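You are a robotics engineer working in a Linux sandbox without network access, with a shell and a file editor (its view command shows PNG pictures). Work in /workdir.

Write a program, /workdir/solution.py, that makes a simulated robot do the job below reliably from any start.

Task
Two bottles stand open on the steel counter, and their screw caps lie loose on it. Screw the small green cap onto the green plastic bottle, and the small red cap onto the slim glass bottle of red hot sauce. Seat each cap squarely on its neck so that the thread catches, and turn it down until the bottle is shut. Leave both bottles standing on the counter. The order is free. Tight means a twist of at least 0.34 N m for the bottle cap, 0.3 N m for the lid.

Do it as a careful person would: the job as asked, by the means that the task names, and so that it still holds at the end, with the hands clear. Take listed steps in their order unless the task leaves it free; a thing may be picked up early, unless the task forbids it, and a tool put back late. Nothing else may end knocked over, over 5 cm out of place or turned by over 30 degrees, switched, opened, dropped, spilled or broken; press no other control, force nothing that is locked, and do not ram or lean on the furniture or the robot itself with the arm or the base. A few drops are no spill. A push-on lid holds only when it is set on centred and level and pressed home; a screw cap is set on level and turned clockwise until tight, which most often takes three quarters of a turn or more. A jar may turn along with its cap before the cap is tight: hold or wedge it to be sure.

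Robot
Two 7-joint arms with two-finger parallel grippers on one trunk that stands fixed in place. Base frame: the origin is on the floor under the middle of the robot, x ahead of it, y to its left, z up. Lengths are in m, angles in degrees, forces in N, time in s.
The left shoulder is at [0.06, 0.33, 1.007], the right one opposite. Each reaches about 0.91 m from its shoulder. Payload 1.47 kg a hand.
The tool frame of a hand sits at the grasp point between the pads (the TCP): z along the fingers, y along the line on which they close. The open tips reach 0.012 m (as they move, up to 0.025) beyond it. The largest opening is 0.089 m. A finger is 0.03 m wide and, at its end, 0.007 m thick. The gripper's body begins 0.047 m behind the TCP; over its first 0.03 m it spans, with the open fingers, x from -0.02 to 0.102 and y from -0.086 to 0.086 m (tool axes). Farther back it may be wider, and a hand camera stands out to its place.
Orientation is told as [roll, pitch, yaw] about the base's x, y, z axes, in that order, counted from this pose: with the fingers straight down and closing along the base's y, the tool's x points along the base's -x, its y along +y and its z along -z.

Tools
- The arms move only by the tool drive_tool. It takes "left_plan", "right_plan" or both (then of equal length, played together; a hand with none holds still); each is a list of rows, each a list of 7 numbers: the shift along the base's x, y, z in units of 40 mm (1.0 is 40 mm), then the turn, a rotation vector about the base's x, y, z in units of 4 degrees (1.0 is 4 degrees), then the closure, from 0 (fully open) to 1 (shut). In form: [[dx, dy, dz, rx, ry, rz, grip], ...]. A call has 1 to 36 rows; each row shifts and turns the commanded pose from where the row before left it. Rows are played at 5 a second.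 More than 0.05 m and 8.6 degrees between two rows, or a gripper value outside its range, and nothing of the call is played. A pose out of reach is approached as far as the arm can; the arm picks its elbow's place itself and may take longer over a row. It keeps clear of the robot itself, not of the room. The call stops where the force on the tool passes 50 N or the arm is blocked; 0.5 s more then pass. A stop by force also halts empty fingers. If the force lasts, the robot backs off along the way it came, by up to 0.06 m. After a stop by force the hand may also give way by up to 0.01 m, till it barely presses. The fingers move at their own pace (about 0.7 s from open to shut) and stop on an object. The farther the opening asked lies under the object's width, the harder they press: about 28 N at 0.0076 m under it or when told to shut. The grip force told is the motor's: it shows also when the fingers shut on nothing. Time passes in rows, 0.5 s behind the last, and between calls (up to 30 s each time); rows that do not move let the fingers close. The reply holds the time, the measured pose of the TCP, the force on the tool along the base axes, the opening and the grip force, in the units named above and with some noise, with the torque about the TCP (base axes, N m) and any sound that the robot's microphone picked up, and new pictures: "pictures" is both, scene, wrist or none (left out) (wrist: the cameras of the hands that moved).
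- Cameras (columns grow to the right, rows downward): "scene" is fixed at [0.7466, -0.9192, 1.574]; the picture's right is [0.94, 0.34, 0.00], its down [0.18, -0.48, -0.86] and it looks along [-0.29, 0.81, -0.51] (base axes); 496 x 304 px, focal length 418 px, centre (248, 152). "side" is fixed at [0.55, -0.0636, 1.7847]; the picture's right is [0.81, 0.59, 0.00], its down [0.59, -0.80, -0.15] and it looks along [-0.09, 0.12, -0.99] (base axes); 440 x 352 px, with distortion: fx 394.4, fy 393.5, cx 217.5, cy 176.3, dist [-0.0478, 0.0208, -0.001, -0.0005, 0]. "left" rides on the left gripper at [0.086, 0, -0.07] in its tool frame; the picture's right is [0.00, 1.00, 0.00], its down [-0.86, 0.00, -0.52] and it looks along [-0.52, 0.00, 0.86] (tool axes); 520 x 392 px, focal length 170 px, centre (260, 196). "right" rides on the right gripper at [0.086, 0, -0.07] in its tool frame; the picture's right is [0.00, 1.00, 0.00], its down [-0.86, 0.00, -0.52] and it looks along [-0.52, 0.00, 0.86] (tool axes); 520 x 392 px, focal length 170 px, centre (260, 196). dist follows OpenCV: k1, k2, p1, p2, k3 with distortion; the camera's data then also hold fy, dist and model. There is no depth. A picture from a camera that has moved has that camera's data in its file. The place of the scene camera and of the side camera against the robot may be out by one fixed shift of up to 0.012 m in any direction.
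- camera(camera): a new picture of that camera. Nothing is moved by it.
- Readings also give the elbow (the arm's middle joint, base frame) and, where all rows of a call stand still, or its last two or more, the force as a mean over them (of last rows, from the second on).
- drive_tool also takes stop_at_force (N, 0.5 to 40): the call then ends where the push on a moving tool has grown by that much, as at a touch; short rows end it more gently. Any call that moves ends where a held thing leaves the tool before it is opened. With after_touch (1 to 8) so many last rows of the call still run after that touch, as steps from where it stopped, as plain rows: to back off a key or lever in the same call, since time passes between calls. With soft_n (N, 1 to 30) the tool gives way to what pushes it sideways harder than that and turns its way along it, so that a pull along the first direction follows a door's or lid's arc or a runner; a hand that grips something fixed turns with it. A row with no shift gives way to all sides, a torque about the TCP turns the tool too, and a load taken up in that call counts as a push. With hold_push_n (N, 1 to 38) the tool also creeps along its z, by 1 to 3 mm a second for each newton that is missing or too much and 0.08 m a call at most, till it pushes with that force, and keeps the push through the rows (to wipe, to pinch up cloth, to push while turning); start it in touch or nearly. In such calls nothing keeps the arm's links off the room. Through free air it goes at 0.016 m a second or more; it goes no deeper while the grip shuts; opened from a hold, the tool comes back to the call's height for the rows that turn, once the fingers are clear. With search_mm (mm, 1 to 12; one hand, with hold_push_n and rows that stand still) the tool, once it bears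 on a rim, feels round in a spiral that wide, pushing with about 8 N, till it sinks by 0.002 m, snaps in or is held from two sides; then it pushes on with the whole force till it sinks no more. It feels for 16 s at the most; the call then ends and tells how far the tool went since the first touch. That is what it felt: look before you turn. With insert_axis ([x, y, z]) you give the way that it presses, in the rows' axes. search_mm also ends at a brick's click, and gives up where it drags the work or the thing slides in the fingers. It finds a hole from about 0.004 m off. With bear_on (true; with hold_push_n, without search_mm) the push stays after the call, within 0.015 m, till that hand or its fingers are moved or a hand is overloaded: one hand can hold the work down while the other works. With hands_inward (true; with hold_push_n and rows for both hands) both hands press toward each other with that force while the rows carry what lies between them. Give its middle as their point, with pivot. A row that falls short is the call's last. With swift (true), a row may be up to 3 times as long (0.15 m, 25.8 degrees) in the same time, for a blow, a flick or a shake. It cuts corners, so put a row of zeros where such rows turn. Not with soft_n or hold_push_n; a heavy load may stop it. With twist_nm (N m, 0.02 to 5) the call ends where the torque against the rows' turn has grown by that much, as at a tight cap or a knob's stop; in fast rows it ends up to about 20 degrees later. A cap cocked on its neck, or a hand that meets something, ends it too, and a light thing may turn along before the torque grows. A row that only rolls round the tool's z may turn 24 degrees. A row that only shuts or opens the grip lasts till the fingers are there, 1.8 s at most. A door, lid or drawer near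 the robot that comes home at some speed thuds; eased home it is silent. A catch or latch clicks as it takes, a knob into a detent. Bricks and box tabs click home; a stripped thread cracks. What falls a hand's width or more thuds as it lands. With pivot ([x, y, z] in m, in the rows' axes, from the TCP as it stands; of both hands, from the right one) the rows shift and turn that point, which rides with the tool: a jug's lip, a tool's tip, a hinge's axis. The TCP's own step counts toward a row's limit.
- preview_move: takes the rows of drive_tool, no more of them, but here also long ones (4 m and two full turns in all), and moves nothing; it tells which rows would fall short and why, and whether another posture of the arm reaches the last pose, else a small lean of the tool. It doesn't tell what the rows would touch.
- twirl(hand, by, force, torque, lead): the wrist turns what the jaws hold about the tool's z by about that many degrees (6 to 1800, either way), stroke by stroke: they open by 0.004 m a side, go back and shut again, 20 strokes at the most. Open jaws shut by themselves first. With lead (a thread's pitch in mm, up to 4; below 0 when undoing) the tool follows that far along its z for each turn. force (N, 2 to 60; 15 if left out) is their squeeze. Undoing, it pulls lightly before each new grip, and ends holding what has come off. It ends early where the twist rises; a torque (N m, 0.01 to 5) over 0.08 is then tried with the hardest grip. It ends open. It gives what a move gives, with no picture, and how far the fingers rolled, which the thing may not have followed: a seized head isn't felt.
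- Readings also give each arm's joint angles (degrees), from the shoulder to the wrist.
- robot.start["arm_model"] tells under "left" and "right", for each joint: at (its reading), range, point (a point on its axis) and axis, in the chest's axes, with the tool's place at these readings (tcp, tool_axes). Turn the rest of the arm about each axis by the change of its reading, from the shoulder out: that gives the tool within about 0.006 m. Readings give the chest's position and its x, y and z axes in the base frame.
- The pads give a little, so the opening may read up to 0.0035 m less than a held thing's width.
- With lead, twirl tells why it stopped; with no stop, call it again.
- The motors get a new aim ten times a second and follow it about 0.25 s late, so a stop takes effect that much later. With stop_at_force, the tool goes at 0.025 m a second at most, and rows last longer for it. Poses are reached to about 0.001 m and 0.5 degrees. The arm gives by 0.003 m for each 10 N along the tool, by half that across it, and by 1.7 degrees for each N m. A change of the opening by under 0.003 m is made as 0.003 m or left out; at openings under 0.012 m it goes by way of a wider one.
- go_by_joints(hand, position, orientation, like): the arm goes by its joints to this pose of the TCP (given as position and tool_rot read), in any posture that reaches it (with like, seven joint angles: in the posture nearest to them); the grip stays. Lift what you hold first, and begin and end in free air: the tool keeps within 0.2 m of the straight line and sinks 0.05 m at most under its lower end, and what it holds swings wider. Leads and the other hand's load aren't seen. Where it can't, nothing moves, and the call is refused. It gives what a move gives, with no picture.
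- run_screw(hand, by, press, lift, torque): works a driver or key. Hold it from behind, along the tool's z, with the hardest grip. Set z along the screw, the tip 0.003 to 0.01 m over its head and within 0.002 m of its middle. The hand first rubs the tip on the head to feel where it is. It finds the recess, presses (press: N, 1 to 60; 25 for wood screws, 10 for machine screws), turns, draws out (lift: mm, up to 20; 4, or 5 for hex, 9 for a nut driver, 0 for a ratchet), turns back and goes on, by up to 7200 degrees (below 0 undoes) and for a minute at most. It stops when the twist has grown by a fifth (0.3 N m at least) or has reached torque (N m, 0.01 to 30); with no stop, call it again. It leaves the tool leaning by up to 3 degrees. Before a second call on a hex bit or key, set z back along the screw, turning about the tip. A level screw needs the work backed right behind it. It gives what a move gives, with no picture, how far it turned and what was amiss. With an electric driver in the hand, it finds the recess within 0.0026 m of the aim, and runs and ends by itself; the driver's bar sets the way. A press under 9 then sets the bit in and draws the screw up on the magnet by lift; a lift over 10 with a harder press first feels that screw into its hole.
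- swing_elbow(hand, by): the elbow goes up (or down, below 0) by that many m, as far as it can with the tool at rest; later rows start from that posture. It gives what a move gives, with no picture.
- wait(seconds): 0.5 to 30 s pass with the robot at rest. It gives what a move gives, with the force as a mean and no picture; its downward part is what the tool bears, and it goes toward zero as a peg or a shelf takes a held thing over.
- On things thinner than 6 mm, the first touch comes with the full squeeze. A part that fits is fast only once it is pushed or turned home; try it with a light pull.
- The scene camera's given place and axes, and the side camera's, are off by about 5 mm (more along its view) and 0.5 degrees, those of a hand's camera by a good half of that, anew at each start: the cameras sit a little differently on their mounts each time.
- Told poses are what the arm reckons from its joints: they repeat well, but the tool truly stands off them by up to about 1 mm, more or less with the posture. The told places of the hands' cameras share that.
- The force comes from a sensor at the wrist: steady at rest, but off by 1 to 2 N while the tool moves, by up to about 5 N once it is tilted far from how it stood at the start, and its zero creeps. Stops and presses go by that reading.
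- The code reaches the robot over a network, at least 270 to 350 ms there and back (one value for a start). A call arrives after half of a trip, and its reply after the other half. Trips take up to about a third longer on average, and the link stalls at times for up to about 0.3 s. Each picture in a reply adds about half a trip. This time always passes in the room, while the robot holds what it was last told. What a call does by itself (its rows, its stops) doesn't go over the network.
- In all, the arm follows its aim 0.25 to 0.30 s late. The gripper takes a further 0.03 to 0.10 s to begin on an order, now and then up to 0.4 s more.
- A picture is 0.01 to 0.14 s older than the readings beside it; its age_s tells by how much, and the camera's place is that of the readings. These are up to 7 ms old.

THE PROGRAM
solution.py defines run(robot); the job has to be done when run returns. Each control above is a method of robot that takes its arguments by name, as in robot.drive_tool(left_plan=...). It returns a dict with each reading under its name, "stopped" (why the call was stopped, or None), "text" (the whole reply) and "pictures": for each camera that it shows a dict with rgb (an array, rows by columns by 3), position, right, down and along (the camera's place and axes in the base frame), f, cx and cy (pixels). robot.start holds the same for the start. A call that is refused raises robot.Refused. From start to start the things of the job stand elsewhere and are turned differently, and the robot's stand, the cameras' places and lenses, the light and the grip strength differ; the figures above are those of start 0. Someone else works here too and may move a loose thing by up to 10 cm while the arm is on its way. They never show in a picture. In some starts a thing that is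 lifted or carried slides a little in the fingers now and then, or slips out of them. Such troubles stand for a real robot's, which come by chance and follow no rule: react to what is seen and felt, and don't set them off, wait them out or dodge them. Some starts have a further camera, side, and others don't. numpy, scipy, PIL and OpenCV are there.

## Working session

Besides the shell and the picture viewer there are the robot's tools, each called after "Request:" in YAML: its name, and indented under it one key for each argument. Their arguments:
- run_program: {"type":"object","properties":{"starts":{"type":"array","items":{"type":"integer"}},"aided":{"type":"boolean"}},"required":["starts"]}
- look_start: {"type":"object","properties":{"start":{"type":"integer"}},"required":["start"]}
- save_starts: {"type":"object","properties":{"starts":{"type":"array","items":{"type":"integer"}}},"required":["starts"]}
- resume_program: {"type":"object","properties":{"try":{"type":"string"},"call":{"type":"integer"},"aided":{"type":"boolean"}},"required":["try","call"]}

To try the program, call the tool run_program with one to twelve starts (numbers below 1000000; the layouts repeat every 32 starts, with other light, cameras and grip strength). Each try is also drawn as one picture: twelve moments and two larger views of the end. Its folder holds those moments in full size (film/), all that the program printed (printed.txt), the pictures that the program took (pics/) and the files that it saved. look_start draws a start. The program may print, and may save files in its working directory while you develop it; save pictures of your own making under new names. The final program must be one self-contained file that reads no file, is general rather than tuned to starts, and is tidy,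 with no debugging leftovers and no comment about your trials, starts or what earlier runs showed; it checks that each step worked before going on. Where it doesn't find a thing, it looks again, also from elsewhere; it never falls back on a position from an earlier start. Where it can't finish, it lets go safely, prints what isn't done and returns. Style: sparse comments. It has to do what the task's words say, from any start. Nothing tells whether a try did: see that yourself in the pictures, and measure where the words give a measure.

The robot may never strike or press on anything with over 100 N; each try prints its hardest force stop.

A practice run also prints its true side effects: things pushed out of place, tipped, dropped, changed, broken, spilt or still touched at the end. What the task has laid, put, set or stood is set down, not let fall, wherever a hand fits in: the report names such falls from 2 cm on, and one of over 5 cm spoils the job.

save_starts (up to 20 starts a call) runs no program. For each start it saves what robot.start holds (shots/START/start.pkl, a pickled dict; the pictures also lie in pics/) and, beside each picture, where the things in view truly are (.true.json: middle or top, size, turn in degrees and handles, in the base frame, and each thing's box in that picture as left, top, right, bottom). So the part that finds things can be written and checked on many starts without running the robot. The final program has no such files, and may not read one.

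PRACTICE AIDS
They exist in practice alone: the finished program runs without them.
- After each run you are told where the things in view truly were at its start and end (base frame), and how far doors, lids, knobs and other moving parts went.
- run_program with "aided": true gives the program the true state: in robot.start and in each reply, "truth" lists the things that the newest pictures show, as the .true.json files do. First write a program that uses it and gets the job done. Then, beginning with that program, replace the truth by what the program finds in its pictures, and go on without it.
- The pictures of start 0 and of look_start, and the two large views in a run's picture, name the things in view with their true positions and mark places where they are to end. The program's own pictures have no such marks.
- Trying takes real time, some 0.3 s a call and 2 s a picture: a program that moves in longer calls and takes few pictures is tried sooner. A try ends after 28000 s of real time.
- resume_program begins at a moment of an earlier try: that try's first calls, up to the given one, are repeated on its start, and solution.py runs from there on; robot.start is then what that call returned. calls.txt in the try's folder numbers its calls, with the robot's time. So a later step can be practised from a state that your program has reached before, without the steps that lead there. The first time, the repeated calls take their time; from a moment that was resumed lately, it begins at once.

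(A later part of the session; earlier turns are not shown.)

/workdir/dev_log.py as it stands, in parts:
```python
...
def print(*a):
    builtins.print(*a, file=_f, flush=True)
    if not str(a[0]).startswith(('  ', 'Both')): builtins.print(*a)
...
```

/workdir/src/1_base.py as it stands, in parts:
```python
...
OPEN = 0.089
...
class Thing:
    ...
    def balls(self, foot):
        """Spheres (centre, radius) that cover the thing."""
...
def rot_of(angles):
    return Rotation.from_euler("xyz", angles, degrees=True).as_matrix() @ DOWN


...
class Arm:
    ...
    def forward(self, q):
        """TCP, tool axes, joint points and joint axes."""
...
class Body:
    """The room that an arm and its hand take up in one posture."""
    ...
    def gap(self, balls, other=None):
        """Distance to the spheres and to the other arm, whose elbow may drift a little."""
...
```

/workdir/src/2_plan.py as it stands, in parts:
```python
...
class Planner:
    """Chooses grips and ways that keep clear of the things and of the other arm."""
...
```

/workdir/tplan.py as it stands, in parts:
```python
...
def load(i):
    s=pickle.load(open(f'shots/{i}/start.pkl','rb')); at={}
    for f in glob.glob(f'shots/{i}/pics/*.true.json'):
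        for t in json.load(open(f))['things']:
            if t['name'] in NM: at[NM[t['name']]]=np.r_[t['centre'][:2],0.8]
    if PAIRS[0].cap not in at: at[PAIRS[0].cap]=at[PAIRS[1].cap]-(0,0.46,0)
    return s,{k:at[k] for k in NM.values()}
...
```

```bash
cd /workdir && cat src/4_job.py
```

```text
class Bot:
    """The robot's controls, with its latest readings."""

    def __init__(self, robot):
        self.robot, self.now = robot, dict(robot.start)
        self.closure = {hand: 0.0 for hand in OTHER}
        self.mounts = {hand: (robot.start["pictures"][hand]["position"] - self.position(hand)) @ self.rotation(hand)
                       for hand in OTHER}

    def call(self, control, **arguments):
        try:
            reply = getattr(self.robot, control)(**arguments)
        except self.robot.Refused as refusal:
            raise Trouble(f"{control} was refused: {refusal}")
        self.now.update(reply)
        if "left the tool" in (reply.get("stopped") or ""):
            raise Trouble("what the hand held has slipped out")
        return reply

    def position(self, hand):
        return np.array(self.now[hand + "_position"])

    def rotation(self, hand):
        return rot_of(self.now[hand + "_tool_rot"])

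    def width(self, hand):
        return self.now[hand + "_grip_width"]

    def holds(self, hand, width, play=0.003):
        return abs(self.width(hand) - width) < play and self.now[hand + "_grip_force"] > 5

    def spin_to(self, hand, q):
        """The turn about the vertical that brings a downward hand to this posture."""
        change = np.degrees(q) - self.now[hand + "_joint angles"]
        return SIDE[hand] * (change[6] - change[0])

    def look(self, hand):
        self.call("wait", seconds=0.5)
        picture = self.call("camera", camera=hand)["pictures"][hand]
        return View(picture, self.position(hand), self.rotation(hand), self.width(hand), self.mounts[hand])

    def drive(self, hand, shift=(0, 0, 0), turn=(0, 0, 0), rows=1, **stops):
        """Plays a straight move in equal rows; returns why it was stopped, if it was."""
        row = [*(np.divide(shift, 0.04 * rows).tolist() + np.divide(turn, 4 * rows).tolist()), self.closure[hand]]
        for done in range(0, rows, 36):
            plan = {hand + "_plan": [row] * min(36, rows - done)}
            stopped = self.call("drive_tool", pictures="none", **plan, **stops)["stopped"]
            if stopped:
                return stopped
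        return None

    def move(self, hand, p, R=None, spin=0.0, step=0.025):
        """Goes straight to a pose, or to a point while spinning about the vertical."""
        for turn in (spin * UP, 0 * UP):
            shift = p - self.position(hand)
            if R is not None:
                turn = Rotation.from_matrix(R @ self.rotation(hand).T).as_rotvec(degrees=True)
            stopped = self.drive(hand, shift, turn, int(max(norm(shift) / step, norm(turn) / 8)) + 1)
            if stopped or norm(p - self.position(hand)) < 0.002:
                break
        if norm(p - self.position(hand)) > 0.005:
            raise Trouble(f"the {hand} hand fell short: {stopped}")

    def settle(self, hand, p):
        """Nudges the hand until it stands closely over a point."""
        self.move(hand, p, step=0.008)
        for _ in range(6):
            miss = at_height(p - self.position(hand), 0)
            if norm(miss) < 0.0004:
                break
            self.drive(hand, 0.8 * miss)

    def rise(self, hand, height):
        """Takes a downward hand straight up; a tilted one is set upright on the way."""
        _, tilt, yaw = self.now[hand + "_tool_rot"]
        if abs(tilt) > 5:
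            self.move(hand, self.position(hand) + LOW * UP, step=0.012)
            self.move(hand, self.position(hand), top_rot(yaw))
        self.move(hand, at_height(self.position(hand), height), step=0.018)

    def lower(self, hand, depth, force=3):
        """Goes down gently; tells whether something was touched."""
        return self.drive(hand, -depth * UP, rows=int(abs(depth) / 0.0015) + 1, stop_at_force=force) is not None

    def grip(self, hand, opening):
        self.closure[hand] = float(1 - opening / OPEN)
        self.drive(hand)

    def swing(self, hand, body):
        """Goes by the joints to a planned posture."""
        self.call("go_by_joints", hand=hand, position=body.p.tolist(), orientation=angles_of(body.R).tolist(),
                  like=np.degrees(body.q).tolist())
        if norm(body.p - self.position(hand)) > 0.01:
            raise Trouble(f"the {hand} arm stopped in its swing: {self.now['stopped']}")


class Job:
    def __init__(self, robot):
        self.bot, self.plan = Bot(robot), Planner(robot.start)
        self.todo = list(PAIRS)
        self.moved = {pair: np.zeros(3) for pair in PAIRS}
        self.unseen = set()  # things that the last survey did not find on the counter
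        self.lost = set()  # caps that are not on their necks either
        self.handled = set()  # caps that may have come to lie any way up

    def park(self, hand):
        self.bot.swing(hand, self.plan.parked[hand])

    def withdraw(self):
        """Opens the hands and takes them up into free air, the upper one first."""
        for hand in sorted(OTHER, key=lambda hand: -self.bot.position(hand)[2]):
            if self.bot.position(hand)[2] < COUNTER + ABOVE:
                self.bot.grip(hand, OPEN)
                self.bot.move(hand, at_height(self.bot.position(hand), COUNTER + ABOVE + LOW))

    def survey(self):
        """Finds the bottles and the loose caps, from more and more places."""
        wanted = [pair.bottle for pair in PAIRS] + [pair.cap for pair in self.todo]
        views = []
        for count, (x, y, yaw) in enumerate(STATIONS):
            for hand, arm in self.plan.arms.items():
                q = arm.posture(np.array([x, y * arm.side, 1.14]), top_rot(yaw * arm.side))
                self.bot.swing(hand, Body(arm, q, OPEN))
                views.append(self.bot.look(hand))
            found = {}
            if count:
                calibrate(views[0::2])
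                calibrate(views[1::2])
                for thing in wanted:
                    foot = search(views, thing, found)
                    if foot is not None:
                        found[thing] = foot
            if len(found) == len(wanted):
                break
        for hand in OTHER:
            self.park(hand)
        self.unseen = set(wanted) - set(found)
        self.lost &= self.unseen
        self.plan.note(found)

    def confirm(self, hand, thing):
        """Looks again at a thing that the hand is nearing."""
        foot = locate(self.bot.look(hand), thing, self.plan.at[thing], self.plan.top.get(thing, UP))
        if foot is None or norm(foot - self.plan.at[thing]) > 0.01:
            raise Trouble(f"the {thing.name} is no longer where it was")
        self.plan.at[thing] = foot
        return foot

    def inspect(self, hand, cap):
        """Checks from close by which way up a cap lies."""
        believed = self.plan.top.get(cap, UP)
        foot, top = attitude(self.bot.look(hand), cap, self.plan.at[cap], believed)
        if top @ believed < 0.9:
            self.plan.lay(cap, foot, top)
            raise Trouble(f"the {cap.name} has turned over")

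    def close_on_bottle(self, hold):
        bot, hand, pair = self.bot, hold.hand, hold.pair
        bot.move(hand, pair.grip_point(self.confirm(hand, pair.bottle), hold.R), hold.R)
        bot.grip(hand, 0)
        if not bot.holds(hand, pair.hold_width, 0.005):
            raise Trouble(f"the {pair.bottle.name} is not between the fingers")

    def carry_bottle(self, hold, place):
        """Takes the held bottle to place, stands it there and opens the fingers."""
        bot, hand, bottle = self.bot, hold.hand, hold.pair.bottle
        offset = bot.position(hand) - self.plan.at[bottle]
        try:
            bot.move(hand, bot.position(hand) + hold.lift * UP, hold.R, step=0.004)
            bot.move(hand, place + offset + hold.lift * UP, hold.R, step=0.012)
        finally:
            foot = at_height(bot.position(hand) - offset, COUNTER)
            self.moved[hold.pair] += foot - self.plan.at[bottle]
            self.plan.at[bottle] = foot
            bot.lower(hand, hold.lift + 0.004)
            bot.grip(hand, OPEN)

    @contextmanager
    def holding(self, hold):
        """Takes the bottle from the side to its place, and leaves it standing whatever happens."""
        bot, hand, pair, ahead = self.bot, hold.hand, hold.pair, hold.R[:, 2]
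        bot.swing(hand, Body(self.plan.arms[hand], hold.way[-1], OPEN))
        try:
            for back in (BACK, BACK / 2, 0):
                point = pair.grip_point(self.confirm(hand, pair.bottle), hold.R)
                bot.move(hand, point - back * ahead, hold.R, step=0.025 if back == BACK else 0.012)
            self.close_on_bottle(hold)
            origin = self.plan.at[pair.bottle]
            if hold.lift:
                self.carry_bottle(hold, hold.place)
                if hold.pick:
                    self.close_on_bottle(hold)
            yield
            if hold.pick and pair not in self.todo and norm(self.moved[pair]) > ASTRAY:
                if norm(self.moved[pair] + origin - self.plan.at[pair.bottle]) < ASTRAY:
                    self.carry_bottle(hold, origin)
        except Trouble:
            self.plan.failed.append((pair, hand, hold.yaw))
            raise
        finally:
            bot.grip(hand, OPEN)
            p = bot.position(hand)
            p -= ahead * max(0, BACK + (p - self.plan.at[pair.bottle]) @ (ahead * (1, 1, 0)) + DEEP)
            bot.move(hand, p, hold.R, step=0.015)
            bot.move(hand, at_height(p, COUNTER + pair.hold_height + RISE), hold.R)
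            self.park(hand)

    def take_cap(self, pick, cap):
        """Grips the cap with the finger tips just off the counter; gives its foot in the tool frame."""
        bot, hand, upright, R = self.bot, pick.hand, top_rot(pick.yaw), top_rot(pick.yaw, pick.tilt)
        bot.grip(hand, PICK_OPENING)
        bot.move(hand, pick_point(self.plan.at[cap]) + 0.12 * UP, upright)
        bot.move(hand, pick_point(self.confirm(hand, cap)) + LOW * UP, upright)
        if cap in self.handled:
            self.inspect(hand, cap)
        point = pick_point(self.confirm(hand, cap), R)
        bot.move(hand, point + LOW * UP, R)
        if not bot.lower(hand, LOW + 0.007) or bot.position(hand)[2] > point[2] + 0.012:
            raise Trouble(f"the fingers did not find the counter round the {cap.name}")
        height = bot.position(hand)[2] + 0.0012
        if cap not in self.plan.top:
            point = self.confirm(hand, cap)
        bot.move(hand, at_height(point, height), R)
        self.handled.add(cap)
        bot.grip(hand, 0)
        if not bot.holds(hand, 2 * cap.radius):
            raise Trouble(f"the {cap.name} is not between the fingers")
        return (self.plan.at[cap] - bot.position(hand)) @ bot.rotation(hand) * (1, 0, 1)

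    def carry_cap(self, pick, goal, spin):
        self.bot.rise(pick.hand, pick.height)
        self.bot.move(pick.hand, at_height(goal, pick.height), spin=spin)

    def set_down(self, release, place):
        """Lowers the held cap until it or the fingers meet the counter."""
        bot, hand, R = self.bot, release.hand, top_rot(release.yaw, release.tilt)
        bot.move(hand, pick_point(place) + LOW * UP, top_rot(release.yaw), step=0.018)
        bot.move(hand, pick_point(place, R) + LOW * UP, R)
        bot.lower(hand, LOW + 0.004)

    @contextmanager
    def reaching(self, pick, body, cap):
        """Swings the hand in; afterwards lays back a cap that is still held, lets go and withdraws."""
        bot, hand = self.bot, pick.hand
        bot.swing(hand, body)
        try:
            yield
        except Exception:
            if bot.holds(hand, 2 * cap.radius):
                self.carry_cap(pick, self.plan.at[cap], bot.spin_to(hand, pick.bodies[-1].q))
                self.set_down(pick, self.plan.at[cap])
            raise
        finally:
            bot.grip(hand, PICK_OPENING)
            bot.rise(hand, max(pick.over.p[2], pick.bodies[-1].p[2]))
            bot.grip(hand, OPEN)
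            self.park(hand)

    def shift_cap(self, shift):
        pick, cap = shift.pick, shift.cap
        with self.reaching(pick, pick.bodies[-1], cap):
            self.take_cap(pick, cap)
            self.carry_cap(pick, shift.place, pick.spin)
            self.set_down(shift.release, shift.place)
            self.plan.lay(cap, shift.place, shift.top)

    def sight_neck(self, hold, grip, rim, screens):
        """Looks past the held cap at the neck from two sides; gives the TCP that puts the cap's edge on the rim."""
        bot, hand, pair = self.bot, hold.pick.hand, hold.pair
        foot = rim - pair.bottle.height * UP
        hover, yaw = pair.hover_point(foot), angles_of(hold.pick.over.R)[2]
        bot.move(hand, at_height(bot.position(hand), hover[2]), step=0.008)
        for spin in (np.copysign(90, -SIDE[hand] * hold.pick.over.q[6]), 0):
            bot.move(hand, hover, top_rot(yaw + spin))
            view = bot.look(hand)
            edge = locate_cap(view, pair.cap, view.p + view.R @ grip - 0.002 * UP, 0.012)
            if edge is None or not bot.holds(hand, 2 * pair.cap.radius):
                raise Trouble(f"the {pair.cap.name} is not seen between the fingers")
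            shift = sideways(view, pair, foot, [*screens, *lathe(pair.cap.profile, edge)])
            if shift is None:
                raise Trouble(f"the {pair.bottle.name} is not seen from above")
            foot = foot + shift
        return at_height(foot - view.R @ grip, rim[2] + view.p[2] - edge[2])

    def seat_cap(self, hold, grip, rim, screens):
        """Lets the cap down over the neck onto the thread; where it meets the rim, feels for the way in."""
        bot, hand, pair = self.bot, hold.pick.hand, hold.pair
        for offset in PROBES:
            point = self.sight_neck(hold, grip, rim, screens)
            bot.settle(hand, point + 0.005 * UP + offset * bot.rotation(hand)[:, 0])
            touched = bot.lower(hand, pair.seated + 0.01)
            if offset == PROBES[-1] and bot.position(hand)[2] > point[2] - 0.004:
                bot.drive(hand, rows=3, hold_push_n=6, search_mm=5)
            if touched and bot.position(hand)[2] < point[2] - pair.seated + 0.004:
                return
        raise Trouble(f"the {pair.cap.name} does not go over the neck")

    def twirl(self, hold, rim, way):
        """Turns the cap on the neck down (1) or up (-1); tells whether the twist rose as at a tight cap."""
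        bot, hand, pair = self.bot, hold.pick.hand, hold.pair
        bot.grip(hand, TWIRL_OPENING)
        bot.move(hand, at_height(bot.position(hand), rim[2] - pair.seated + 0.003 + tip_reach(2 * pair.cap.radius)), step=0.008)
        torque = pair.tight + 0.09 if way > 0 else 1.0
        stopped = bot.call("twirl", hand=hand, by=720 * way, force=15, torque=torque, lead=3 * way)["stopped"]
        return "torque asked for" in (stopped or "")

    def tighten(self, hold, rim):
        """Turns the seated cap tight; one that has not gone down the thread by then is undone again."""
        bot, hand, pair = self.bot, hold.pick.hand, hold.pair
        for _ in range(3):
            tight = self.twirl(hold, rim, 1)
            bot.grip(hand, TWIRL_OPENING)
            bot.move(hand, bot.position(hand) + HOVER * UP, step=0.01)
            edge = locate_cap(bot.look(hold.hand), pair.cap, rim - pair.shut * UP, 0.005)
            if edge is None or edge[2] > rim[2] - pair.shut + 0.0015:
                self.twirl(hold, rim, -1)
            elif tight:
                return
        if bot.holds(hand, 2 * pair.cap.radius):
            bot.grip(hand, 0)
        raise Trouble(f"the {pair.cap.name} did not come tight")

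    def shut(self, hold):
        """Caps the held bottle with the other hand; a cap that is not on the counter may be on the neck."""
        bot, pick, pair = self.bot, hold.pick, hold.pair
        view, on_neck = bot.look(hold.hand), pair.cap in self.unseen
        rim = locate_rim(view, pair, self.plan.at[pair.bottle], on_neck)
        if rim is None:
            raise Trouble(f"the neck of the {pair.bottle.name} is not to be seen")
        if on_neck and locate_cap(view, pair.cap, rim - pair.seated * UP, 0.004) is None:
            self.lost.add(pair.cap)
            return
        with self.reaching(pick, pick.over if on_neck else pick.bodies[-1], pair.cap):
            if on_neck:
                bot.move(pick.hand, pair.hover_point(rim - pair.bottle.height * UP), pick.over.R)
            else:
                grip = self.take_cap(pick, pair.cap)
                self.carry_cap(pick, rim, pick.spin)
                self.seat_cap(hold, grip, rim, view.hand())
            self.tighten(hold, rim)
            self.todo.remove(pair)
            del self.plan.at[pair.cap]

    def next_step(self):
        """Capping comes first, then putting back the bottles that were moved aside."""
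        standing = [pair for pair in PAIRS if pair.bottle not in self.unseen]
        pairs = [pair for pair in standing if pair in self.todo and pair.cap in self.plan.at and pair.cap not in self.lost]
        homes = (self.plan.homing(pair, self.plan.at[pair.bottle] - self.moved[pair])
                 for pair in standing if norm(self.moved[pair]) > ASTRAY)
        return self.plan.next_step(pairs) or next(filter(None, homes), None)

    def work(self):
        """Does what can be done after a survey; tells whether there was anything."""
        for done in range(8):
            step = self.next_step()
            if not step:
                break
            if isinstance(step, Shift):
                self.shift_cap(step)
                return True
            with self.holding(step):
                if step.pick:
                    self.shut(step)
        return done > 0

    def run(self):
        for _ in range(ROUNDS):
            try:
                self.withdraw()
                self.survey()
                if not self.work():
                    break
            except (Trouble, ValueError, cv2.error) as trouble:
                print(f"Looking again: {trouble}.")
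        left = [f"the {pair.cap.name} is not screwed on" for pair in self.todo]
        left += [f"the {pair.bottle.name} was not seen standing" for pair in PAIRS if pair.bottle in self.unseen]
        left += [f"the {pair.bottle.name} is not back in its place" for pair in PAIRS if norm(self.moved[pair]) > ASTRAY]
        print(f"Not done: {'; '.join(left)}." if left else "Both bottles are shut and stand on the counter.")


def run(robot):
    Job(robot).run()
```

```bash
cd /workdir; cat build.sh; cat src/dev_log.py 2>/dev/null || cat dev_log.py; cat x7.py; cat ds.py; cat sub.py; cat tplan.py
```

```text
#!/bin/sh
# build.sh [log] [extra.py]
cd /workdir
cat src/1_base.py src/2_plan.py src/3_see.py src/4_job.py > solution.py
[ "$1" = log ] && cat dev_log.py >> solution.py
[ -n "$2" ] && cat "$2" >> solution.py
python -c "import ast;ast.parse(open('solution.py').read())" && wc -l solution.py


import pickle, builtins
_f = open('dev.txt', 'w')
def print(*a):
    builtins.print(*a, file=_f, flush=True)
    if not str(a[0]).startswith(('  ', 'Both')): builtins.print(*a)
np.set_printoptions(precision=4, suppress=True, linewidth=200)
NM = {'lime juice bottle': PAIRS[0].bottle, 'bottle cap': PAIRS[0].cap, 'hot sauce bottle': PAIRS[1].bottle, 'lid': PAIRS[1].cap}
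TRUTH, LOG, NOW = {}, [], {'n': 0}
def _note(reply):
    for t in reply.get('truth') or []:
        if t['name'] in NM: TRUTH[NM[t['name']]] = t
def _mm(v): return None if v is None else np.round(1000 * np.asarray(v), 1)
def _foot(thing): return np.array(TRUTH[thing]['centre']) - thing.height / 2 * UP if thing in TRUTH else np.zeros(3)
_call, _look, _init, _lower = Bot.call, Bot.look, Bot.__init__, Bot.lower
def call(self, control, **kw):
    try: reply = _call(self, control, **kw)
    except Trouble as t:
        NOW['n'] += 1; _note(self.now); print('   [stop] call', NOW['n'], 't', self.now['time_s'], control, t, self.position('left'), self.position('right')); raise
    NOW['n'] += 1; _note(reply); st = reply.get('stopped')
    if st and 'as much as was asked' not in st and control != 'twirl': print('   [stop] call', NOW['n'], 't', reply['time_s'], control, st[:150])
    if control == 'twirl': print('   twirl', kw['by'], st, reply.get('fingers rolled'), 'w', self.width(kw['hand']), 'z', self.position(kw['hand'])[2], {k.name: (t['centre'][2], t.get('tilt')) for k, t in TRUTH.items() if 'cap' in k.name})
    if reply.get('sound'): print('   [sound]', NOW['n'], reply['sound'])
    if 'search_mm' in kw: print('   [search]', reply['time_s'], self.position(kw and [k for k in kw if k.endswith('_plan')][0][:-5]))
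    return reply
def init(self, robot):
    _init(self, robot); _note(robot.start); NOW['bot'] = self
def lower(self, hand, depth, force=3):
    z = self.position(hand)[2]; out = _lower(self, hand, depth, force)
    print('   lower', NOW['n'], hand, _mm(depth), 'went', _mm(z - self.position(hand)[2]), out); return out
def look(self, hand):
    v = _look(self, hand); pic = self.now['pictures'][hand]; v.index = len(LOG)
    LOG.append(dict(hand=hand, call=NOW['n'], pic={k: x for k, x in pic.items() if k != 'rgb'}, png=cv2.imencode('.png', np.asarray(pic['rgb']))[1], uses=[], mount=v.mount,
                    now={k: x for k, x in self.now.items() if k not in ('pictures', 'arm_model', 'text')}, truth={k.name: t for k, t in TRUTH.items()}))
    return v
Bot.call, Bot.look, Bot.__init__, Bot.lower = call, look, init, lower
_fit = fit
def fit(*a):
    out = _fit(*a); NOW['q'] = out[1]; return out
def _wrap(name):
    real = globals()[name]
    def method(v, what, *a):
        out = real(v, what, *a); thing = getattr(what, 'bottle', what); w = v[-1] if isinstance(v, list) else v
        LOG[w.index]['uses'].append((name, thing.name, [np.array(x) for x in a if isinstance(x, np.ndarray)], out))
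        true = _foot(thing) + (thing.height * UP if name == 'locate_rim' else 0) if TRUTH else a[0] if name != 'search' else 0
        print('   view', w.index, 'call', NOW['n'], name, thing.name, 'q %.2f' % NOW['q'], None if out is None or np.ndim(out) != 1 else _mm((out - true) @ (w.R if name != 'search' else np.eye(3))))
        return out
    globals()[name] = method
for _n in ('search', 'locate', 'locate_rim', 'locate_cap'): _wrap(_n)
_sideways = sideways
def sideways(v, pair, foot, screens):
    out = _sideways(v, pair, foot, screens); LOG[v.index]['uses'].append(('sideways', pair.bottle.name, [foot], out))
    print('   view', v.index, 'sideways q %.2f' % NOW['q'], _mm(out)); return out
_attitude = attitude
def attitude(v, cap, foot, believed):
    out = _attitude(v, cap, foot, believed); LOG[v.index]['uses'].append(('attitude', cap.name, [foot, believed], out))
    print('   view', v.index, 'attitude', cap.name, believed, '->', out[1], 'true tilt', TRUTH.get(cap, {}).get('tilt')); return out
_settle = Bot.settle
def settle(self, hand, p):
    n = NOW['n']; _settle(self, hand, p); print('   settle', NOW['n'] - n, _mm(self.position(hand) - p))
Bot.settle = settle
_sight = Job.sight_neck
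def sight(self, hold, grip, rim, screens):
    out = _sight(self, hold, grip, rim, screens); R = self.bot.rotation(hold.pick.hand)
    u = [u for e in LOG[-1:] for u in e['uses'] if u[0] == 'locate_cap'][-1]
    print('   sight grip', _mm(grip), 'cap-reckoned', _mm((u[3] - u[2][0] - 0.002 * UP) @ R), 'point-rim', _mm((out - rim) @ R)); return out
Job.sight_neck = sight
_next = Job.next_step
def next_step(self):
    h = _next(self)
    if isinstance(h, Shift): print('  shift', NOW['n'], h.cap.name, h.pick.hand, 'from', self.plan.at[h.cap], self.plan.top.get(h.cap), h.pick.yaw, h.pick.tilt, 'to', h.place, h.top, h.release.yaw, h.release.tilt, 'height %.3f' % h.pick.height)
    elif h: print('  step', NOW['n'], h.pair.cap.name, h.hand, h.yaw, h.place - self.plan.at[h.pair.bottle], 'lift', h.lift, bool(h.pick))
    return h
Job.next_step = next_step
_run = run
def run(robot):
    try: _run(robot)
    finally:
        pickle.dump(LOG, open('log.pkl', 'wb'))
        print('  end t', NOW['bot'].now['time_s'], 'calls', NOW['n'], 'pics', len(LOG))
_carry = Job.carry_cap
def carry(self, pick, goal, spin):
    bot, hand = self.bot, pick.hand
    cap = min((p.cap for p in self.todo), key=lambda c: norm((self.plan.at[c] - bot.position(hand))[:2]))
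    if ('D', cap) in NOW: return _carry(self, pick, goal, spin)
    NOW['D', cap] = 1
    rng = np.random.default_rng(int(abs(bot.position(hand).sum()) * 1e6)); u = rng.uniform(0.1, 1)
    p = bot.position(hand)
    bot.move(hand, at_height(p, p[2] + min(1, 2 * u) * (pick.height - p[2])))
    if u > 0.5: bot.move(hand, at_height(p + (2 * u - 1) * 0.8 * (goal - p), pick.height), spin=spin * (2 * u - 1) * 0.8)
    bot.move(hand, bot.position(hand), bot.rotation(hand) @ Rotation.from_rotvec([0, rng.uniform(0, 22), 0], degrees=True).as_matrix())
    bot.grip(hand, PICK_OPENING); print('  drop', cap.name, 'u %.2f' % u, bot.position(hand))
    raise Trouble('injected drop')
Job.carry_cap = carry
_survey = Job.survey
def survey(self):
    _survey(self); print('  survey', NOW['n'], [t.name for t in self.unseen], {p.cap.name: (TRUTH[p.cap]['centre'], TRUTH[p.cap].get('tilt')) for p in self.todo})
Job.survey = survey
ROUNDS = 14
import pickle, glob, cv2, numpy as np
np.set_printoptions(precision=4, suppress=True, linewidth=200)
def load(run):
    L = pickle.load(open(f'/workdir/runs/{run}/log.pkl','rb'))
    for e in L:
        e['pic']['rgb'] = cv2.imdecode(e['png'], cv2.IMREAD_UNCHANGED); e['run']=run
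    return L
def runs(*prefixes):
    return sorted([p.split('/')[-2] for pre in prefixes for p in glob.glob(f'/workdir/runs/{pre}*/log.pkl')], key=lambda r:(r[:3],int(r.split('start')[1])))
def sheet(ims, out, width=1600, labels=None):
    rows=[];cur=[];w=0
    for k,im in enumerate(ims):
        im=np.ascontiguousarray(im)
        if labels: cv2.putText(im,str(labels[k]),(3,14),cv2.FONT_HERSHEY_SIMPLEX,0.45,(0,0,0),3); cv2.putText(im,str(labels[k]),(3,14),cv2.FONT_HERSHEY_SIMPLEX,0.45,(255,255,0),1)
        if cur and w+im.shape[1]>width: rows.append(cur);cur=[];w=0
        cur.append(im);w+=im.shape[1]
    rows.append(cur)
    W=max(sum(i.shape[1] for i in r) for r in rows); R=[]
    for r in rows:
        h=max(i.shape[0] for i in r)
        x=np.hstack([cv2.copyMakeBorder(i,0,h-i.shape[0],0,0,0) for i in r])
        R.append(cv2.copyMakeBorder(x,0,0,0,W-x.shape[1],0))
    cv2.imwrite(out,np.vstack(R)[...,::-1])
B,P,S,J,D='src/1_base.py','src/2_plan.py','src/3_see.py','src/4_job.py','dev_log.py'
def sub(path, old, new, count=1):
    s=open(path).read(); assert s.count(old)>=1, (path, old); open(path,'w').write(s.replace(old,new,count))
def between(path, start, end, new):
    s=open(path).read(); a=s.index(start); b=s.index(end,a) if end else len(s); open(path,'w').write(s[:a]+new+s[b:])
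"""tplan.py A B [seed [mode]]  mode: noise | move | drop"""
import pickle, json, glob, time, sys
exec(open('src/1_base.py').read()+open('src/2_plan.py').read())
np.set_printoptions(precision=3,suppress=True,linewidth=200)
NM={'lime juice bottle':PAIRS[0].bottle,'hot sauce bottle':PAIRS[1].bottle,'bottle cap':PAIRS[0].cap,'lid':PAIRS[1].cap}
def load(i):
    s=pickle.load(open(f'shots/{i}/start.pkl','rb')); at={}
    for f in glob.glob(f'shots/{i}/pics/*.true.json'):
        for t in json.load(open(f))['things']:
            if t['name'] in NM: at[NM[t['name']]]=np.r_[t['centre'][:2],0.8]
    if PAIRS[0].cap not in at: at[PAIRS[0].cap]=at[PAIRS[1].cap]-(0,0.46,0)
    return s,{k:at[k] for k in NM.values()}
def play(P):
    todo=list(PAIRS); msg=''; home=dict(P.at)
    for _ in range(12):
        if not todo: break
        h=P.next_step(todo)
        if not h: msg+=' NO PLAN!!! '+str({k.name:v[:2] for k,v in P.at.items()})+str(list(P.top.values())); break
        if isinstance(h,Shift):
            msg+=f' | SHIFT {h.cap.colour[0]} {h.pick.hand[0]} {(100*(h.place-P.at[h.cap])[:2]).round().astype(int)} t{h.pick.tilt},{h.release.tilt} y{h.pick.yaw:.0f},{h.release.yaw} h{h.pick.height:.2f}'
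            P.at[h.cap]=h.place; P.top[h.cap]=h.top
            if h.top[2]>.5: del P.top[h.cap]
            continue
        sh=(h.place-P.at[h.pair.bottle])[:2]*100
        msg+=f' | {h.pair.cap.colour[0]} {h.hand[0]} y{h.yaw:.0f} c{h.cost:.1f}'+(f' sh{sh.round().astype(int)}' if sh.any() else '')+(' HIGH' if h.lift>0.01 else '')
        if h.pick: todo.remove(h.pair); del P.at[h.pair.cap]
        else: msg+=' CLEARING'
        if not (h.pick and norm(sh)>3.5): P.at[h.pair.bottle]=h.place
    else: msg+=' LOOP!!!'
    for pair in PAIRS:
        if norm(P.at[pair.bottle]-home[pair.bottle])>ASTRAY and not todo:
            h=P.homing(pair,home[pair.bottle]); msg+=' | home' if h else ' | NO HOME!!!'
            if h: P.at[pair.bottle]=h.place
    return msg
if __name__=='__main__':
  seed=int(sys.argv[3]) if len(sys.argv)>3 else 0; mode=sys.argv[4] if len(sys.argv)>4 else ''
  for i in range(int(sys.argv[1]),int(sys.argv[2])):
    rng=np.random.default_rng(1000*seed+i); s,at=load(i); x0=at[PAIRS[1].cap][0]; msg=''
    if mode: at={k:v+rng.normal(0,0.0015,3)*(1,1,0) for k,v in at.items()}
    P=Planner(s); P.note(at)
    while mode in('move','drop'):
        t=list(at)[rng.integers(4) if mode=='move' else rng.integers(2,4)]; a=rng.uniform(0,6.28); p=at[t]+rng.uniform(0.04,0.1 if mode=='move' else 0.22)*np.array([np.cos(a),np.sin(a),0])
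        if x0-0.085<p[0]<x0+0.14 and all(np.linalg.norm(p-v)>t.radius+k.radius+(0.015 if mode=='move' else 0) for k,v in at.items() if k!=t):
            P.note({t:p}); msg=f'{t.name} {p[:2]}'
            if mode=='drop':
                k=rng.integers(3); a=rng.uniform(0,6.28)
                if k: P.top[t]=-UP if k==1 else np.array([np.cos(a),np.sin(a),0]); msg+=' down' if k==1 else ' side'
            break
    t=time.time(); print(i,msg,play(P),f'{time.time()-t:.1f}s',flush=True)
```

```bash
cd /workdir && ls runs | tail -30; ls runs/030_start50; tail -50 runs/030_start50/dev.txt | cut -c1-260
```

```text
027_start28
028_start25
028_start27
028_start28
028_start29
028_start30
028_start31
028_start32
028_start33
028_start34
028_start35
028_start36
028_start37
029_start32
029_start34
029_start35
029_start37
029_start38
030_start39
030_start40
030_start41
030_start42
030_start43
030_start44
030_start45
030_start46
030_start47
030_start48
030_start49
030_start50
calls.txt
dev.txt
film
film.png
log.pkl
pics
printed.txt
solution.py
   view 15 call 67 search red cap q 0.04 [ 1.3 -0.1  0.1]
  survey 69 [] {'green cap': ([0.527, -0.282, 0.808], 0), 'red cap': ([0.53, 0.18, 0.809], 0)}
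  step 69 green cap left -20.0 [0. 0. 0.] lift 0.0 True
   view 16 call 72 locate green bottle q 0.77 [ 0.6 -1.3  0.7]
   view 17 call 75 locate green bottle q 0.71 [ 0.5 -0.3  0.4]
   view 18 call 78 locate green bottle q 0.71 [ 0.5 -0.5 -0.1]
   view 19 call 81 locate green bottle q 0.69 [ 0.4 -0.6 -0.8]
   view 20 call 85 locate_rim green bottle q 0.67 [-0.8  0.4 -0.7]
   view 21 call 90 locate green cap q 0.62 [-0.3  0.6 -0.1]
   view 22 attitude green cap [0. 0. 1.] -> [0. 0. 1.] true tilt 0
   view 23 call 95 locate green cap q 0.66 [-0.8  0.4 -0.1]
   lower 97 right 37.0 went 30.0 True
   view 24 call 99 locate green cap q 0.68 [-0.5  0.3 -0.1]
   view 25 call 107 locate_cap green cap q 0.63 [ 0.1 -0.   0.1]
   view 25 sideways q 0.67 [ 0.8 -0.3 -0. ]
   view 26 call 110 locate_cap green cap q 0.58 [ 0.1  0.1 -0.2]
   view 26 sideways q 0.62 [-0.2 -0.6  0. ]
   sight grip [ 0.5 -0.  25. ] cap-reckoned [-0.   0.  -0.1] point-rim [  0.4   0.6 -24.9]
   settle 1 [ 0.1  0.1 -0.1]
   lower 112 right 20.0 went 14.2 True
   twirl 720 the twist at the wrist rose to the torque asked for 240.0 w 0.0428 z 0.9576 {'red cap': (0.809, 0), 'green cap': (0.938, 0)}
   view 27 call 119 locate_cap green cap q 0.63 [-0.   0.2 -0.8]
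  step 127 red cap right 20.0 [-0.025  0.1    0.   ] lift 0.004 True
   view 28 call 130 locate hot sauce bottle q 0.56 [ 0.5  0.7 -0.8]
   view 29 call 133 locate hot sauce bottle q 0.64 [0.5 1.6 0.6]
   view 30 call 136 locate hot sauce bottle q 0.63 [0.5 0.6 0.6]
   view 31 call 139 locate hot sauce bottle q 0.47 [ 0.5  0.4 -0.3]
   lower 144 right 8.0 went 3.3 True
   view 32 call 147 locate hot sauce bottle q 0.50 [ 0.5  0.4 -0.7]
   view 33 call 151 locate_rim hot sauce bottle q 0.83 [ 0.5  0.1 -1.1]
   view 34 call 156 locate red cap q 0.73 [ 0.1  0.1 -0.1]
   view 35 call 159 locate red cap q 0.77 [ 0.5  0.1 -0.2]
   lower 161 left 37.0 went 29.3 True
   view 36 call 163 locate red cap q 0.71 [ 0.6 -0.3 -0.1]
  drop red cap u 0.46 [0.5305 0.1802 1.0254]
Looking again: the right hand fell short: None.
Looking again: the right hand fell short: None.
Looking again: the right hand fell short: None.
Looking again: the right hand fell short: None.
Looking again: the right hand fell short: None.
Looking again: the right hand fell short: None.
Looking again: the right hand fell short: None.
Looking again: the right hand fell short: None.
Looking again: the right hand fell short: None.
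Looking again: the right hand fell short: None.
Looking again: the right hand fell short: None.
Looking again: the right hand fell short: None.
Looking again: the right hand fell short: None.
Not done: the red cap is not screwed on; the hot sauce bottle is not back in its place.
  end t 371.0 calls 214 pics 37
```

```bash
cd /workdir && sed -n 165,195p runs/030_start50/calls.txt | cut -c1-330; echo; grep -n "fell short" -B6 runs/030_start45/dev.txt | head -20 | cut -c1-200
```

```text
165 312.7 s drive_tool
166 315.3 s drive_tool
167 316.6 s drive_tool
168 317.8 s drive_tool
169 318.9 s drive_tool
170 320.3 s drive_tool
171 321.7 s drive_tool
172 323.2 s drive_tool
173 324.6 s drive_tool
174 327.1 s go_by_joints
175 328.6 s drive_tool
176 330.6 s drive_tool
177 332.3 s drive_tool
178 333.3 s drive_tool
179 334.4 s drive_tool
180 335.4 s drive_tool
181 336.4 s drive_tool
182 337.5 s drive_tool
183 338.6 s drive_tool
184 339.6 s drive_tool
185 340.7 s drive_tool
186 341.7 s drive_tool
187 342.8 s drive_tool
188 343.8 s drive_tool
189 344.9 s drive_tool
190 345.9 s drive_tool
191 347.0 s drive_tool
192 348.1 s drive_tool
193 349.1 s drive_tool
194 350.1 s drive_tool
195 351.2 s drive_tool

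88-   view 59 call 292 locate_rim green bottle q 0.61 [ 0.4 -0.5  0.3]
89-   view 60 call 297 locate green cap q 0.73 [-1.7 -0.8 -0.1]
90-   view 61 call 300 locate green cap q 0.68 [-0.4 -0.5 -0.1]
91-   lower 302 right 37.0 went 29.9 True
92-   view 62 call 304 locate green cap q 0.61 [-0.1  0.1 -0.1]
93-  drop green cap u 0.34 [ 0.5295 -0.1804  0.9465]
94:Looking again: the left hand fell short: None.
95:Looking again: the left hand fell short: None.
96:Looking again: the left hand fell short: None.
97:Looking again: the left hand fell short: None.
98:Looking again: the left hand fell short: None.
99:Looking again: the left hand fell short: None.
100:Looking again: the left hand fell short: None.
101:Looking again: the left hand fell short: None.
102:Looking again: the left hand fell short: None.
103:Looking again: the left hand fell short: None.
```

```bash
cd /workdir && cat xhead.py; cat > xa.py <<'EOF'
def run(robot):
    s = robot.start
    for k in ('right_position','right_tool_rot','right_joint angles','right_elbow','right_grip_width'): print(k, s[k])
    hand='right'
    R=rot_of(s['right_tool_rot']); ahead=R[:,2]
    rows=[[*(-ahead*0.015/0.04).tolist(),0,0,0,0.0]]*6
    print(robot.preview_move(right_plan=rows)['text'][:900])
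    for i in range(6):
        r=robot.drive_tool(right_plan=rows[:1],pictures='none')
        print(r['right_position'],r['right_tool_rot'],r['right_joint angles'],r['right_elbow'],r['stopped'])
    rows=[[0,0,0.024/0.04,0,0,0,0.0]]*8
    print(robot.preview_move(right_plan=rows)['text'][:900])
    for i in range(8):
        r=robot.drive_tool(right_plan=rows[:1],pictures='none')
        print(r['right_position'],r['right_tool_rot'],r['right_joint angles'],r['right_elbow'],r['stopped'])
    print(r['text'])
EOF
./build.sh none xa.py
```

```text
def resumed(robot):
    pics = {h: robot.camera(camera=h)['pictures'][h] for h in OTHER}
    st = dict(robot.start); st.update(robot.wait(seconds=0.5)); st['pictures'] = pics
    robot.start = st
    return robot
1207 solution.py
```

Request:
resume_program:
  try: "runs/030_start50"
  call: 175

```text
start 50: the program ran to its end; ended at 345 s after 16 calls; force stops 0; side effects: none; picture: runs/031_start50/film.png
truly, at the start (base frame, m): lime juice bottle middle [0.561, -0.123, 0.871], turned 169.0 degrees; hot sauce bottle middle [0.551, 0.244, 0.891], turned 120.0 degrees; lid middle [0.53, 0.18, 0.809], turned 180.0 degrees
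truly, at the end (base frame, m): lime juice bottle middle [0.561, -0.124, 0.871], turned 160.0 degrees; hot sauce bottle middle [0.528, 0.344, 0.891], turned 121.0 degrees; lid middle [0.633, 0.157, 0.809], turned -21.0 degrees; left counter drawer middle [0.604, 0.332, 0.676], slid to 0.0 (shut 0.0, open 0.38); slice of tomato middle [0.745, 0.18, 0.808], turned -100.0 degrees; slice of tomato middle [0.745, 0.11, 0.808], turned -140.0 degrees; salad tray middle [0.805, 0.135, 0.807], turned 180.0 degrees; slice of tomato middle [0.745, 0.04, 0.808], turned 180.0 degrees; tongs middle [0.857, 0.374, 0.815], turned -2.0 degrees; slice of cucumber middle [0.815, 0.14, 0.807], turned -80.0 degrees; sausage middle [0.85, 0.245, 0.814]; dial middle [0.77, 0.59, 0.848], turned to 0.0 degrees (shut 0.0, open 355.0)
truly, parts that move: right counter drawer slides from 0 (shut) to 380 (open) mm: 0 at the start, 0 to 0 on the way, 0 at the end; left counter drawer slides from 0 (shut) to 380 (open) mm: 0 at the start, 0 to 0 on the way, 0 at the end; dial turns from 0 (shut) to 355 (open) degrees: 0 at the start, 0 to 0 on the way, 0 at the end
[-2.2, 87.0, -162.2] [65.6, 53.0, 4.1, 80.6, -121.3, 60.7, 139.6] [0.1661, -0.087, 1.1411] None
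[0.4667, 0.3214, 0.8913] [-2.9, 87.0, -162.9] [66.6, 51.2, 4.3, 84.0, -121.0, 62.3, 140.7] [0.16, -0.089, 1.1499] None
[0.4532, 0.3165, 0.8924] [-2.8, 87.1, -162.8] [67.5, 49.4, 4.7, 87.0, -120.5, 63.9, 141.3] [0.1541, -0.0909, 1.1582] None
[0.4388, 0.3109, 0.8932] [-2.9, 87.0, -163.0] [68.5, 47.7, 5.0, 90.0, -119.9, 65.4, 142.1] [0.148, -0.0939, 1.1659] None
right hand would fall short: row 4, 5, 6, 7, 8 (row 4: the arm would meet the other arm; short by 0.021 m and 0.0 degrees; another posture of the arm reaches the last pose)
[0.4383, 0.3113, 0.9172] [-2.7, 87.0, -162.8] [68.1, 44.8, 5.3, 90.9, -119.1, 64.4, 140.1] [0.1458, -0.1019, 1.1779] None
[0.4387, 0.3114, 0.9408] [-2.5, 87.0, -162.6] [67.7, 42.2, 5.6, 91.4, -118.2, 63.5, 138.1] [0.144, -0.11, 1.1891] None
[0.4383, 0.3115, 0.9657] [-2.9, 87.0, -163.0] [67.3, 39.6, 6.0, 91.8, -117.2, 62.5, 135.8] [0.1419, -0.119, 1.1999] None
[0.4383, 0.3114, 0.9687] [-3.5, 87.1, -163.6] [67.3, 39.2, 6.0, 91.8, -117.1, 62.4, 135.5] [0.1421, -0.1199, 1.2009] None
[0.4383, 0.3114, 0.9684] [-3.0, 87.1, -163.1] [67.3, 39.3, 6.0, 91.8, -117.1, 62.4, 135.5] [0.1422, -0.119, 1.2009] None
[0.4383, 0.3114, 0.9685] [-3.1, 87.1, -163.2] [67.3, 39.3, 6.0, 91.8, -117.1, 62.4, 135.5] [0.142, -0.1202, 1.201] None
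[0.4383, 0.3114, 0.9684] [-3.1, 87.1, -163.2] [67.3, 39.3, 6.0, 91.8, -117.1, 62.4, 135.5] [0.142, -0.1202, 1.201] None
[0.4383, 0.3114, 0.9684] [-3.1, 87.1, -163.1] [67.3, 39.3, 6.0, 91.8, -117.1, 62.4, 135.5] [0.142, -0.1202, 1.201] None
time_s: 344.6
left_position: [0.2997, 0.6002, 1.15]
left_tool_rot: [0.2, -0.2, -60.1]
left_wrist_force: [-0.1, 0.0, -0.1]
left_torque: [0.01, -0.01, 0.01]
left_grip_width: 0.0884
left_grip_force: 0.1
left_joint angles: [-47.2, -20.4, -1.0, 107.1, -0.1, 93.1, 71.7]
left_elbow: [0.0231, 0.2921, 1.3]
right_position: [0.4383, 0.3114, 0.9684]
right_tool_rot: [-3.1, 87.1, -163.1]
right_wrist_force: [1.2, -2.1, -0.3]
right_torque: [0.04, -0.03, 0.36]
right_grip_width: 0.0887
right_grip_force: 0.0
right_joint angles: [67.3, 39.3, 6.0, 91.8, -117.1, 62.4, 135.5]
right_elbow: [0.142, -0.1202, 1.201]
right hand out of reach, approached as far as the arm can: row 1 (row 1: the arm would meet the other arm; short by 0.024 m and 0.0 degrees)
right joints allow a turn about the tool's z of: [30.0, -310.0]
chest position: [0.0, 0.0001, 1.0071]
chest axes: [[1.0, 0.0, 0.0], [0.0, 1.0, 0.0], [0.0, 0.0, 1.0]]
```

```bash
cd /workdir && cat > t1.py <<'EOF'
import pickle
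exec(open('src/1_base.py').read()+open('src/2_plan.py').read())
np.set_printoptions(precision=3,suppress=True,linewidth=200)
s=pickle.load(open('shots/18/start.pkl','rb'))
P=Planner(s)
print(s['arm_model']['left']['point'], s['arm_model']['left']['axis'])
qr=np.radians([67.3,39.3,6.0,91.8,-117.1,62.4,135.5]); ql=np.radians([-47.2,-20.4,-1.0,107.1,-0.1,93.1,71.7])
for q in (qr, np.radians([68.5, 47.7, 5.0, 90.0, -119.9, 65.4, 142.1]),np.radians([67.7, 42.2, 5.6, 91.4, -118.2, 63.5, 138.1])):
    r=Body(P.arms['right'],q,OPEN); l=Body(P.arms['left'],ql,OPEN)
    print(r.p,l.p,r.gap(np.empty((0,4)),l))
    d=norm(r.balls[:,None,:3]-l.balls[:,:3],axis=-1)-r.balls[:,3:]-l.balls[:,3]
    i,j=np.unravel_index(d.argmin(),d.shape); print(i,j,r.balls[i],l.balls[j],d.min())
    print(P.arms['right'].forward(q)[2]); 
print(P.arms['left'].forward(ql)[2])
EOF
python t1.py; grep -n "go_by_joints" runs/030_start45/calls.txt | tail -2; grep -n "step" runs/030_start45/dev.txt | tail -1
```

```text
[[0.06, 0.33, 0.0], [0.06, 0.33, 0.0], [0.0173, 0.4397, 0.2683], [0.055, 0.4084, 0.2871], [0.3102, 0.1906, 0.3908], [0.3102, 0.1906, 0.3908], [0.3659, 0.1389, 0.2938]] [[0.0, 0.0, -1.0], [0.9318, 0.3631, 0.0], [0.1459, -0.3743, -0.9157], [0.68, 0.7103, -0.182], [-0.7303, 0.6784, -0.081], [0.6806, 0.7327, 0.0004], [-0.0001, -0.0004, 1.0]]
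[0.439 0.311 0.968] [0.301 0.6   1.15 ] 0.018680638027779056
33 0 [0.195 0.223 0.982 0.05 ] [0.06  0.33  1.007 0.09 ] 0.033680638027779056
[[ 0.06  -0.33   1.007]
 [ 0.06  -0.33   1.007]
 [ 0.132 -0.159  1.234]
 [ 0.142 -0.119  1.201]
 [ 0.228  0.178  1.035]
 [ 0.228  0.178  1.035]
 [ 0.298  0.26   0.976]]
[0.438 0.311 0.893] [0.301 0.6   1.15 ] 0.021807187374974293
27 0 [0.211 0.229 1.002 0.055] [0.06  0.33  1.007 0.09 ] 0.03680718737497429
[[ 0.06  -0.33   1.007]
 [ 0.06  -0.33   1.007]
 [ 0.139 -0.128  1.204]
 [ 0.148 -0.094  1.165]
 [ 0.225  0.184  0.965]
 [ 0.225  0.184  0.965]
 [ 0.298  0.26   0.9  ]]
[0.439 0.311 0.941] [0.301 0.6   1.15 ] 0.025279439459597583
33 0 [0.195 0.223 0.954 0.05 ] [0.06  0.33  1.007 0.09 ] 0.04027943945959758
[[ 0.06  -0.33   1.007]
 [ 0.06  -0.33   1.007]
 [ 0.135 -0.148  1.224]
 [ 0.145 -0.11   1.189]
 [ 0.227  0.18   1.01 ]
 [ 0.227  0.18   1.01 ]
 [ 0.299  0.26   0.949]]
[[ 0.06   0.33   1.007]
 [ 0.06   0.33   1.007]
 [-0.009  0.255  1.282]
 [ 0.023  0.292  1.3  ]
 [ 0.248  0.543  1.397]
 [ 0.248  0.543  1.397]
 [ 0.3    0.6    1.3  ]]
293:293 555.1 s go_by_joints
315:315 590.6 s go_by_joints
81:  step 268 green cap left -25.0 [ 0.    -0.075  0.   ] lift 0.004 True
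```

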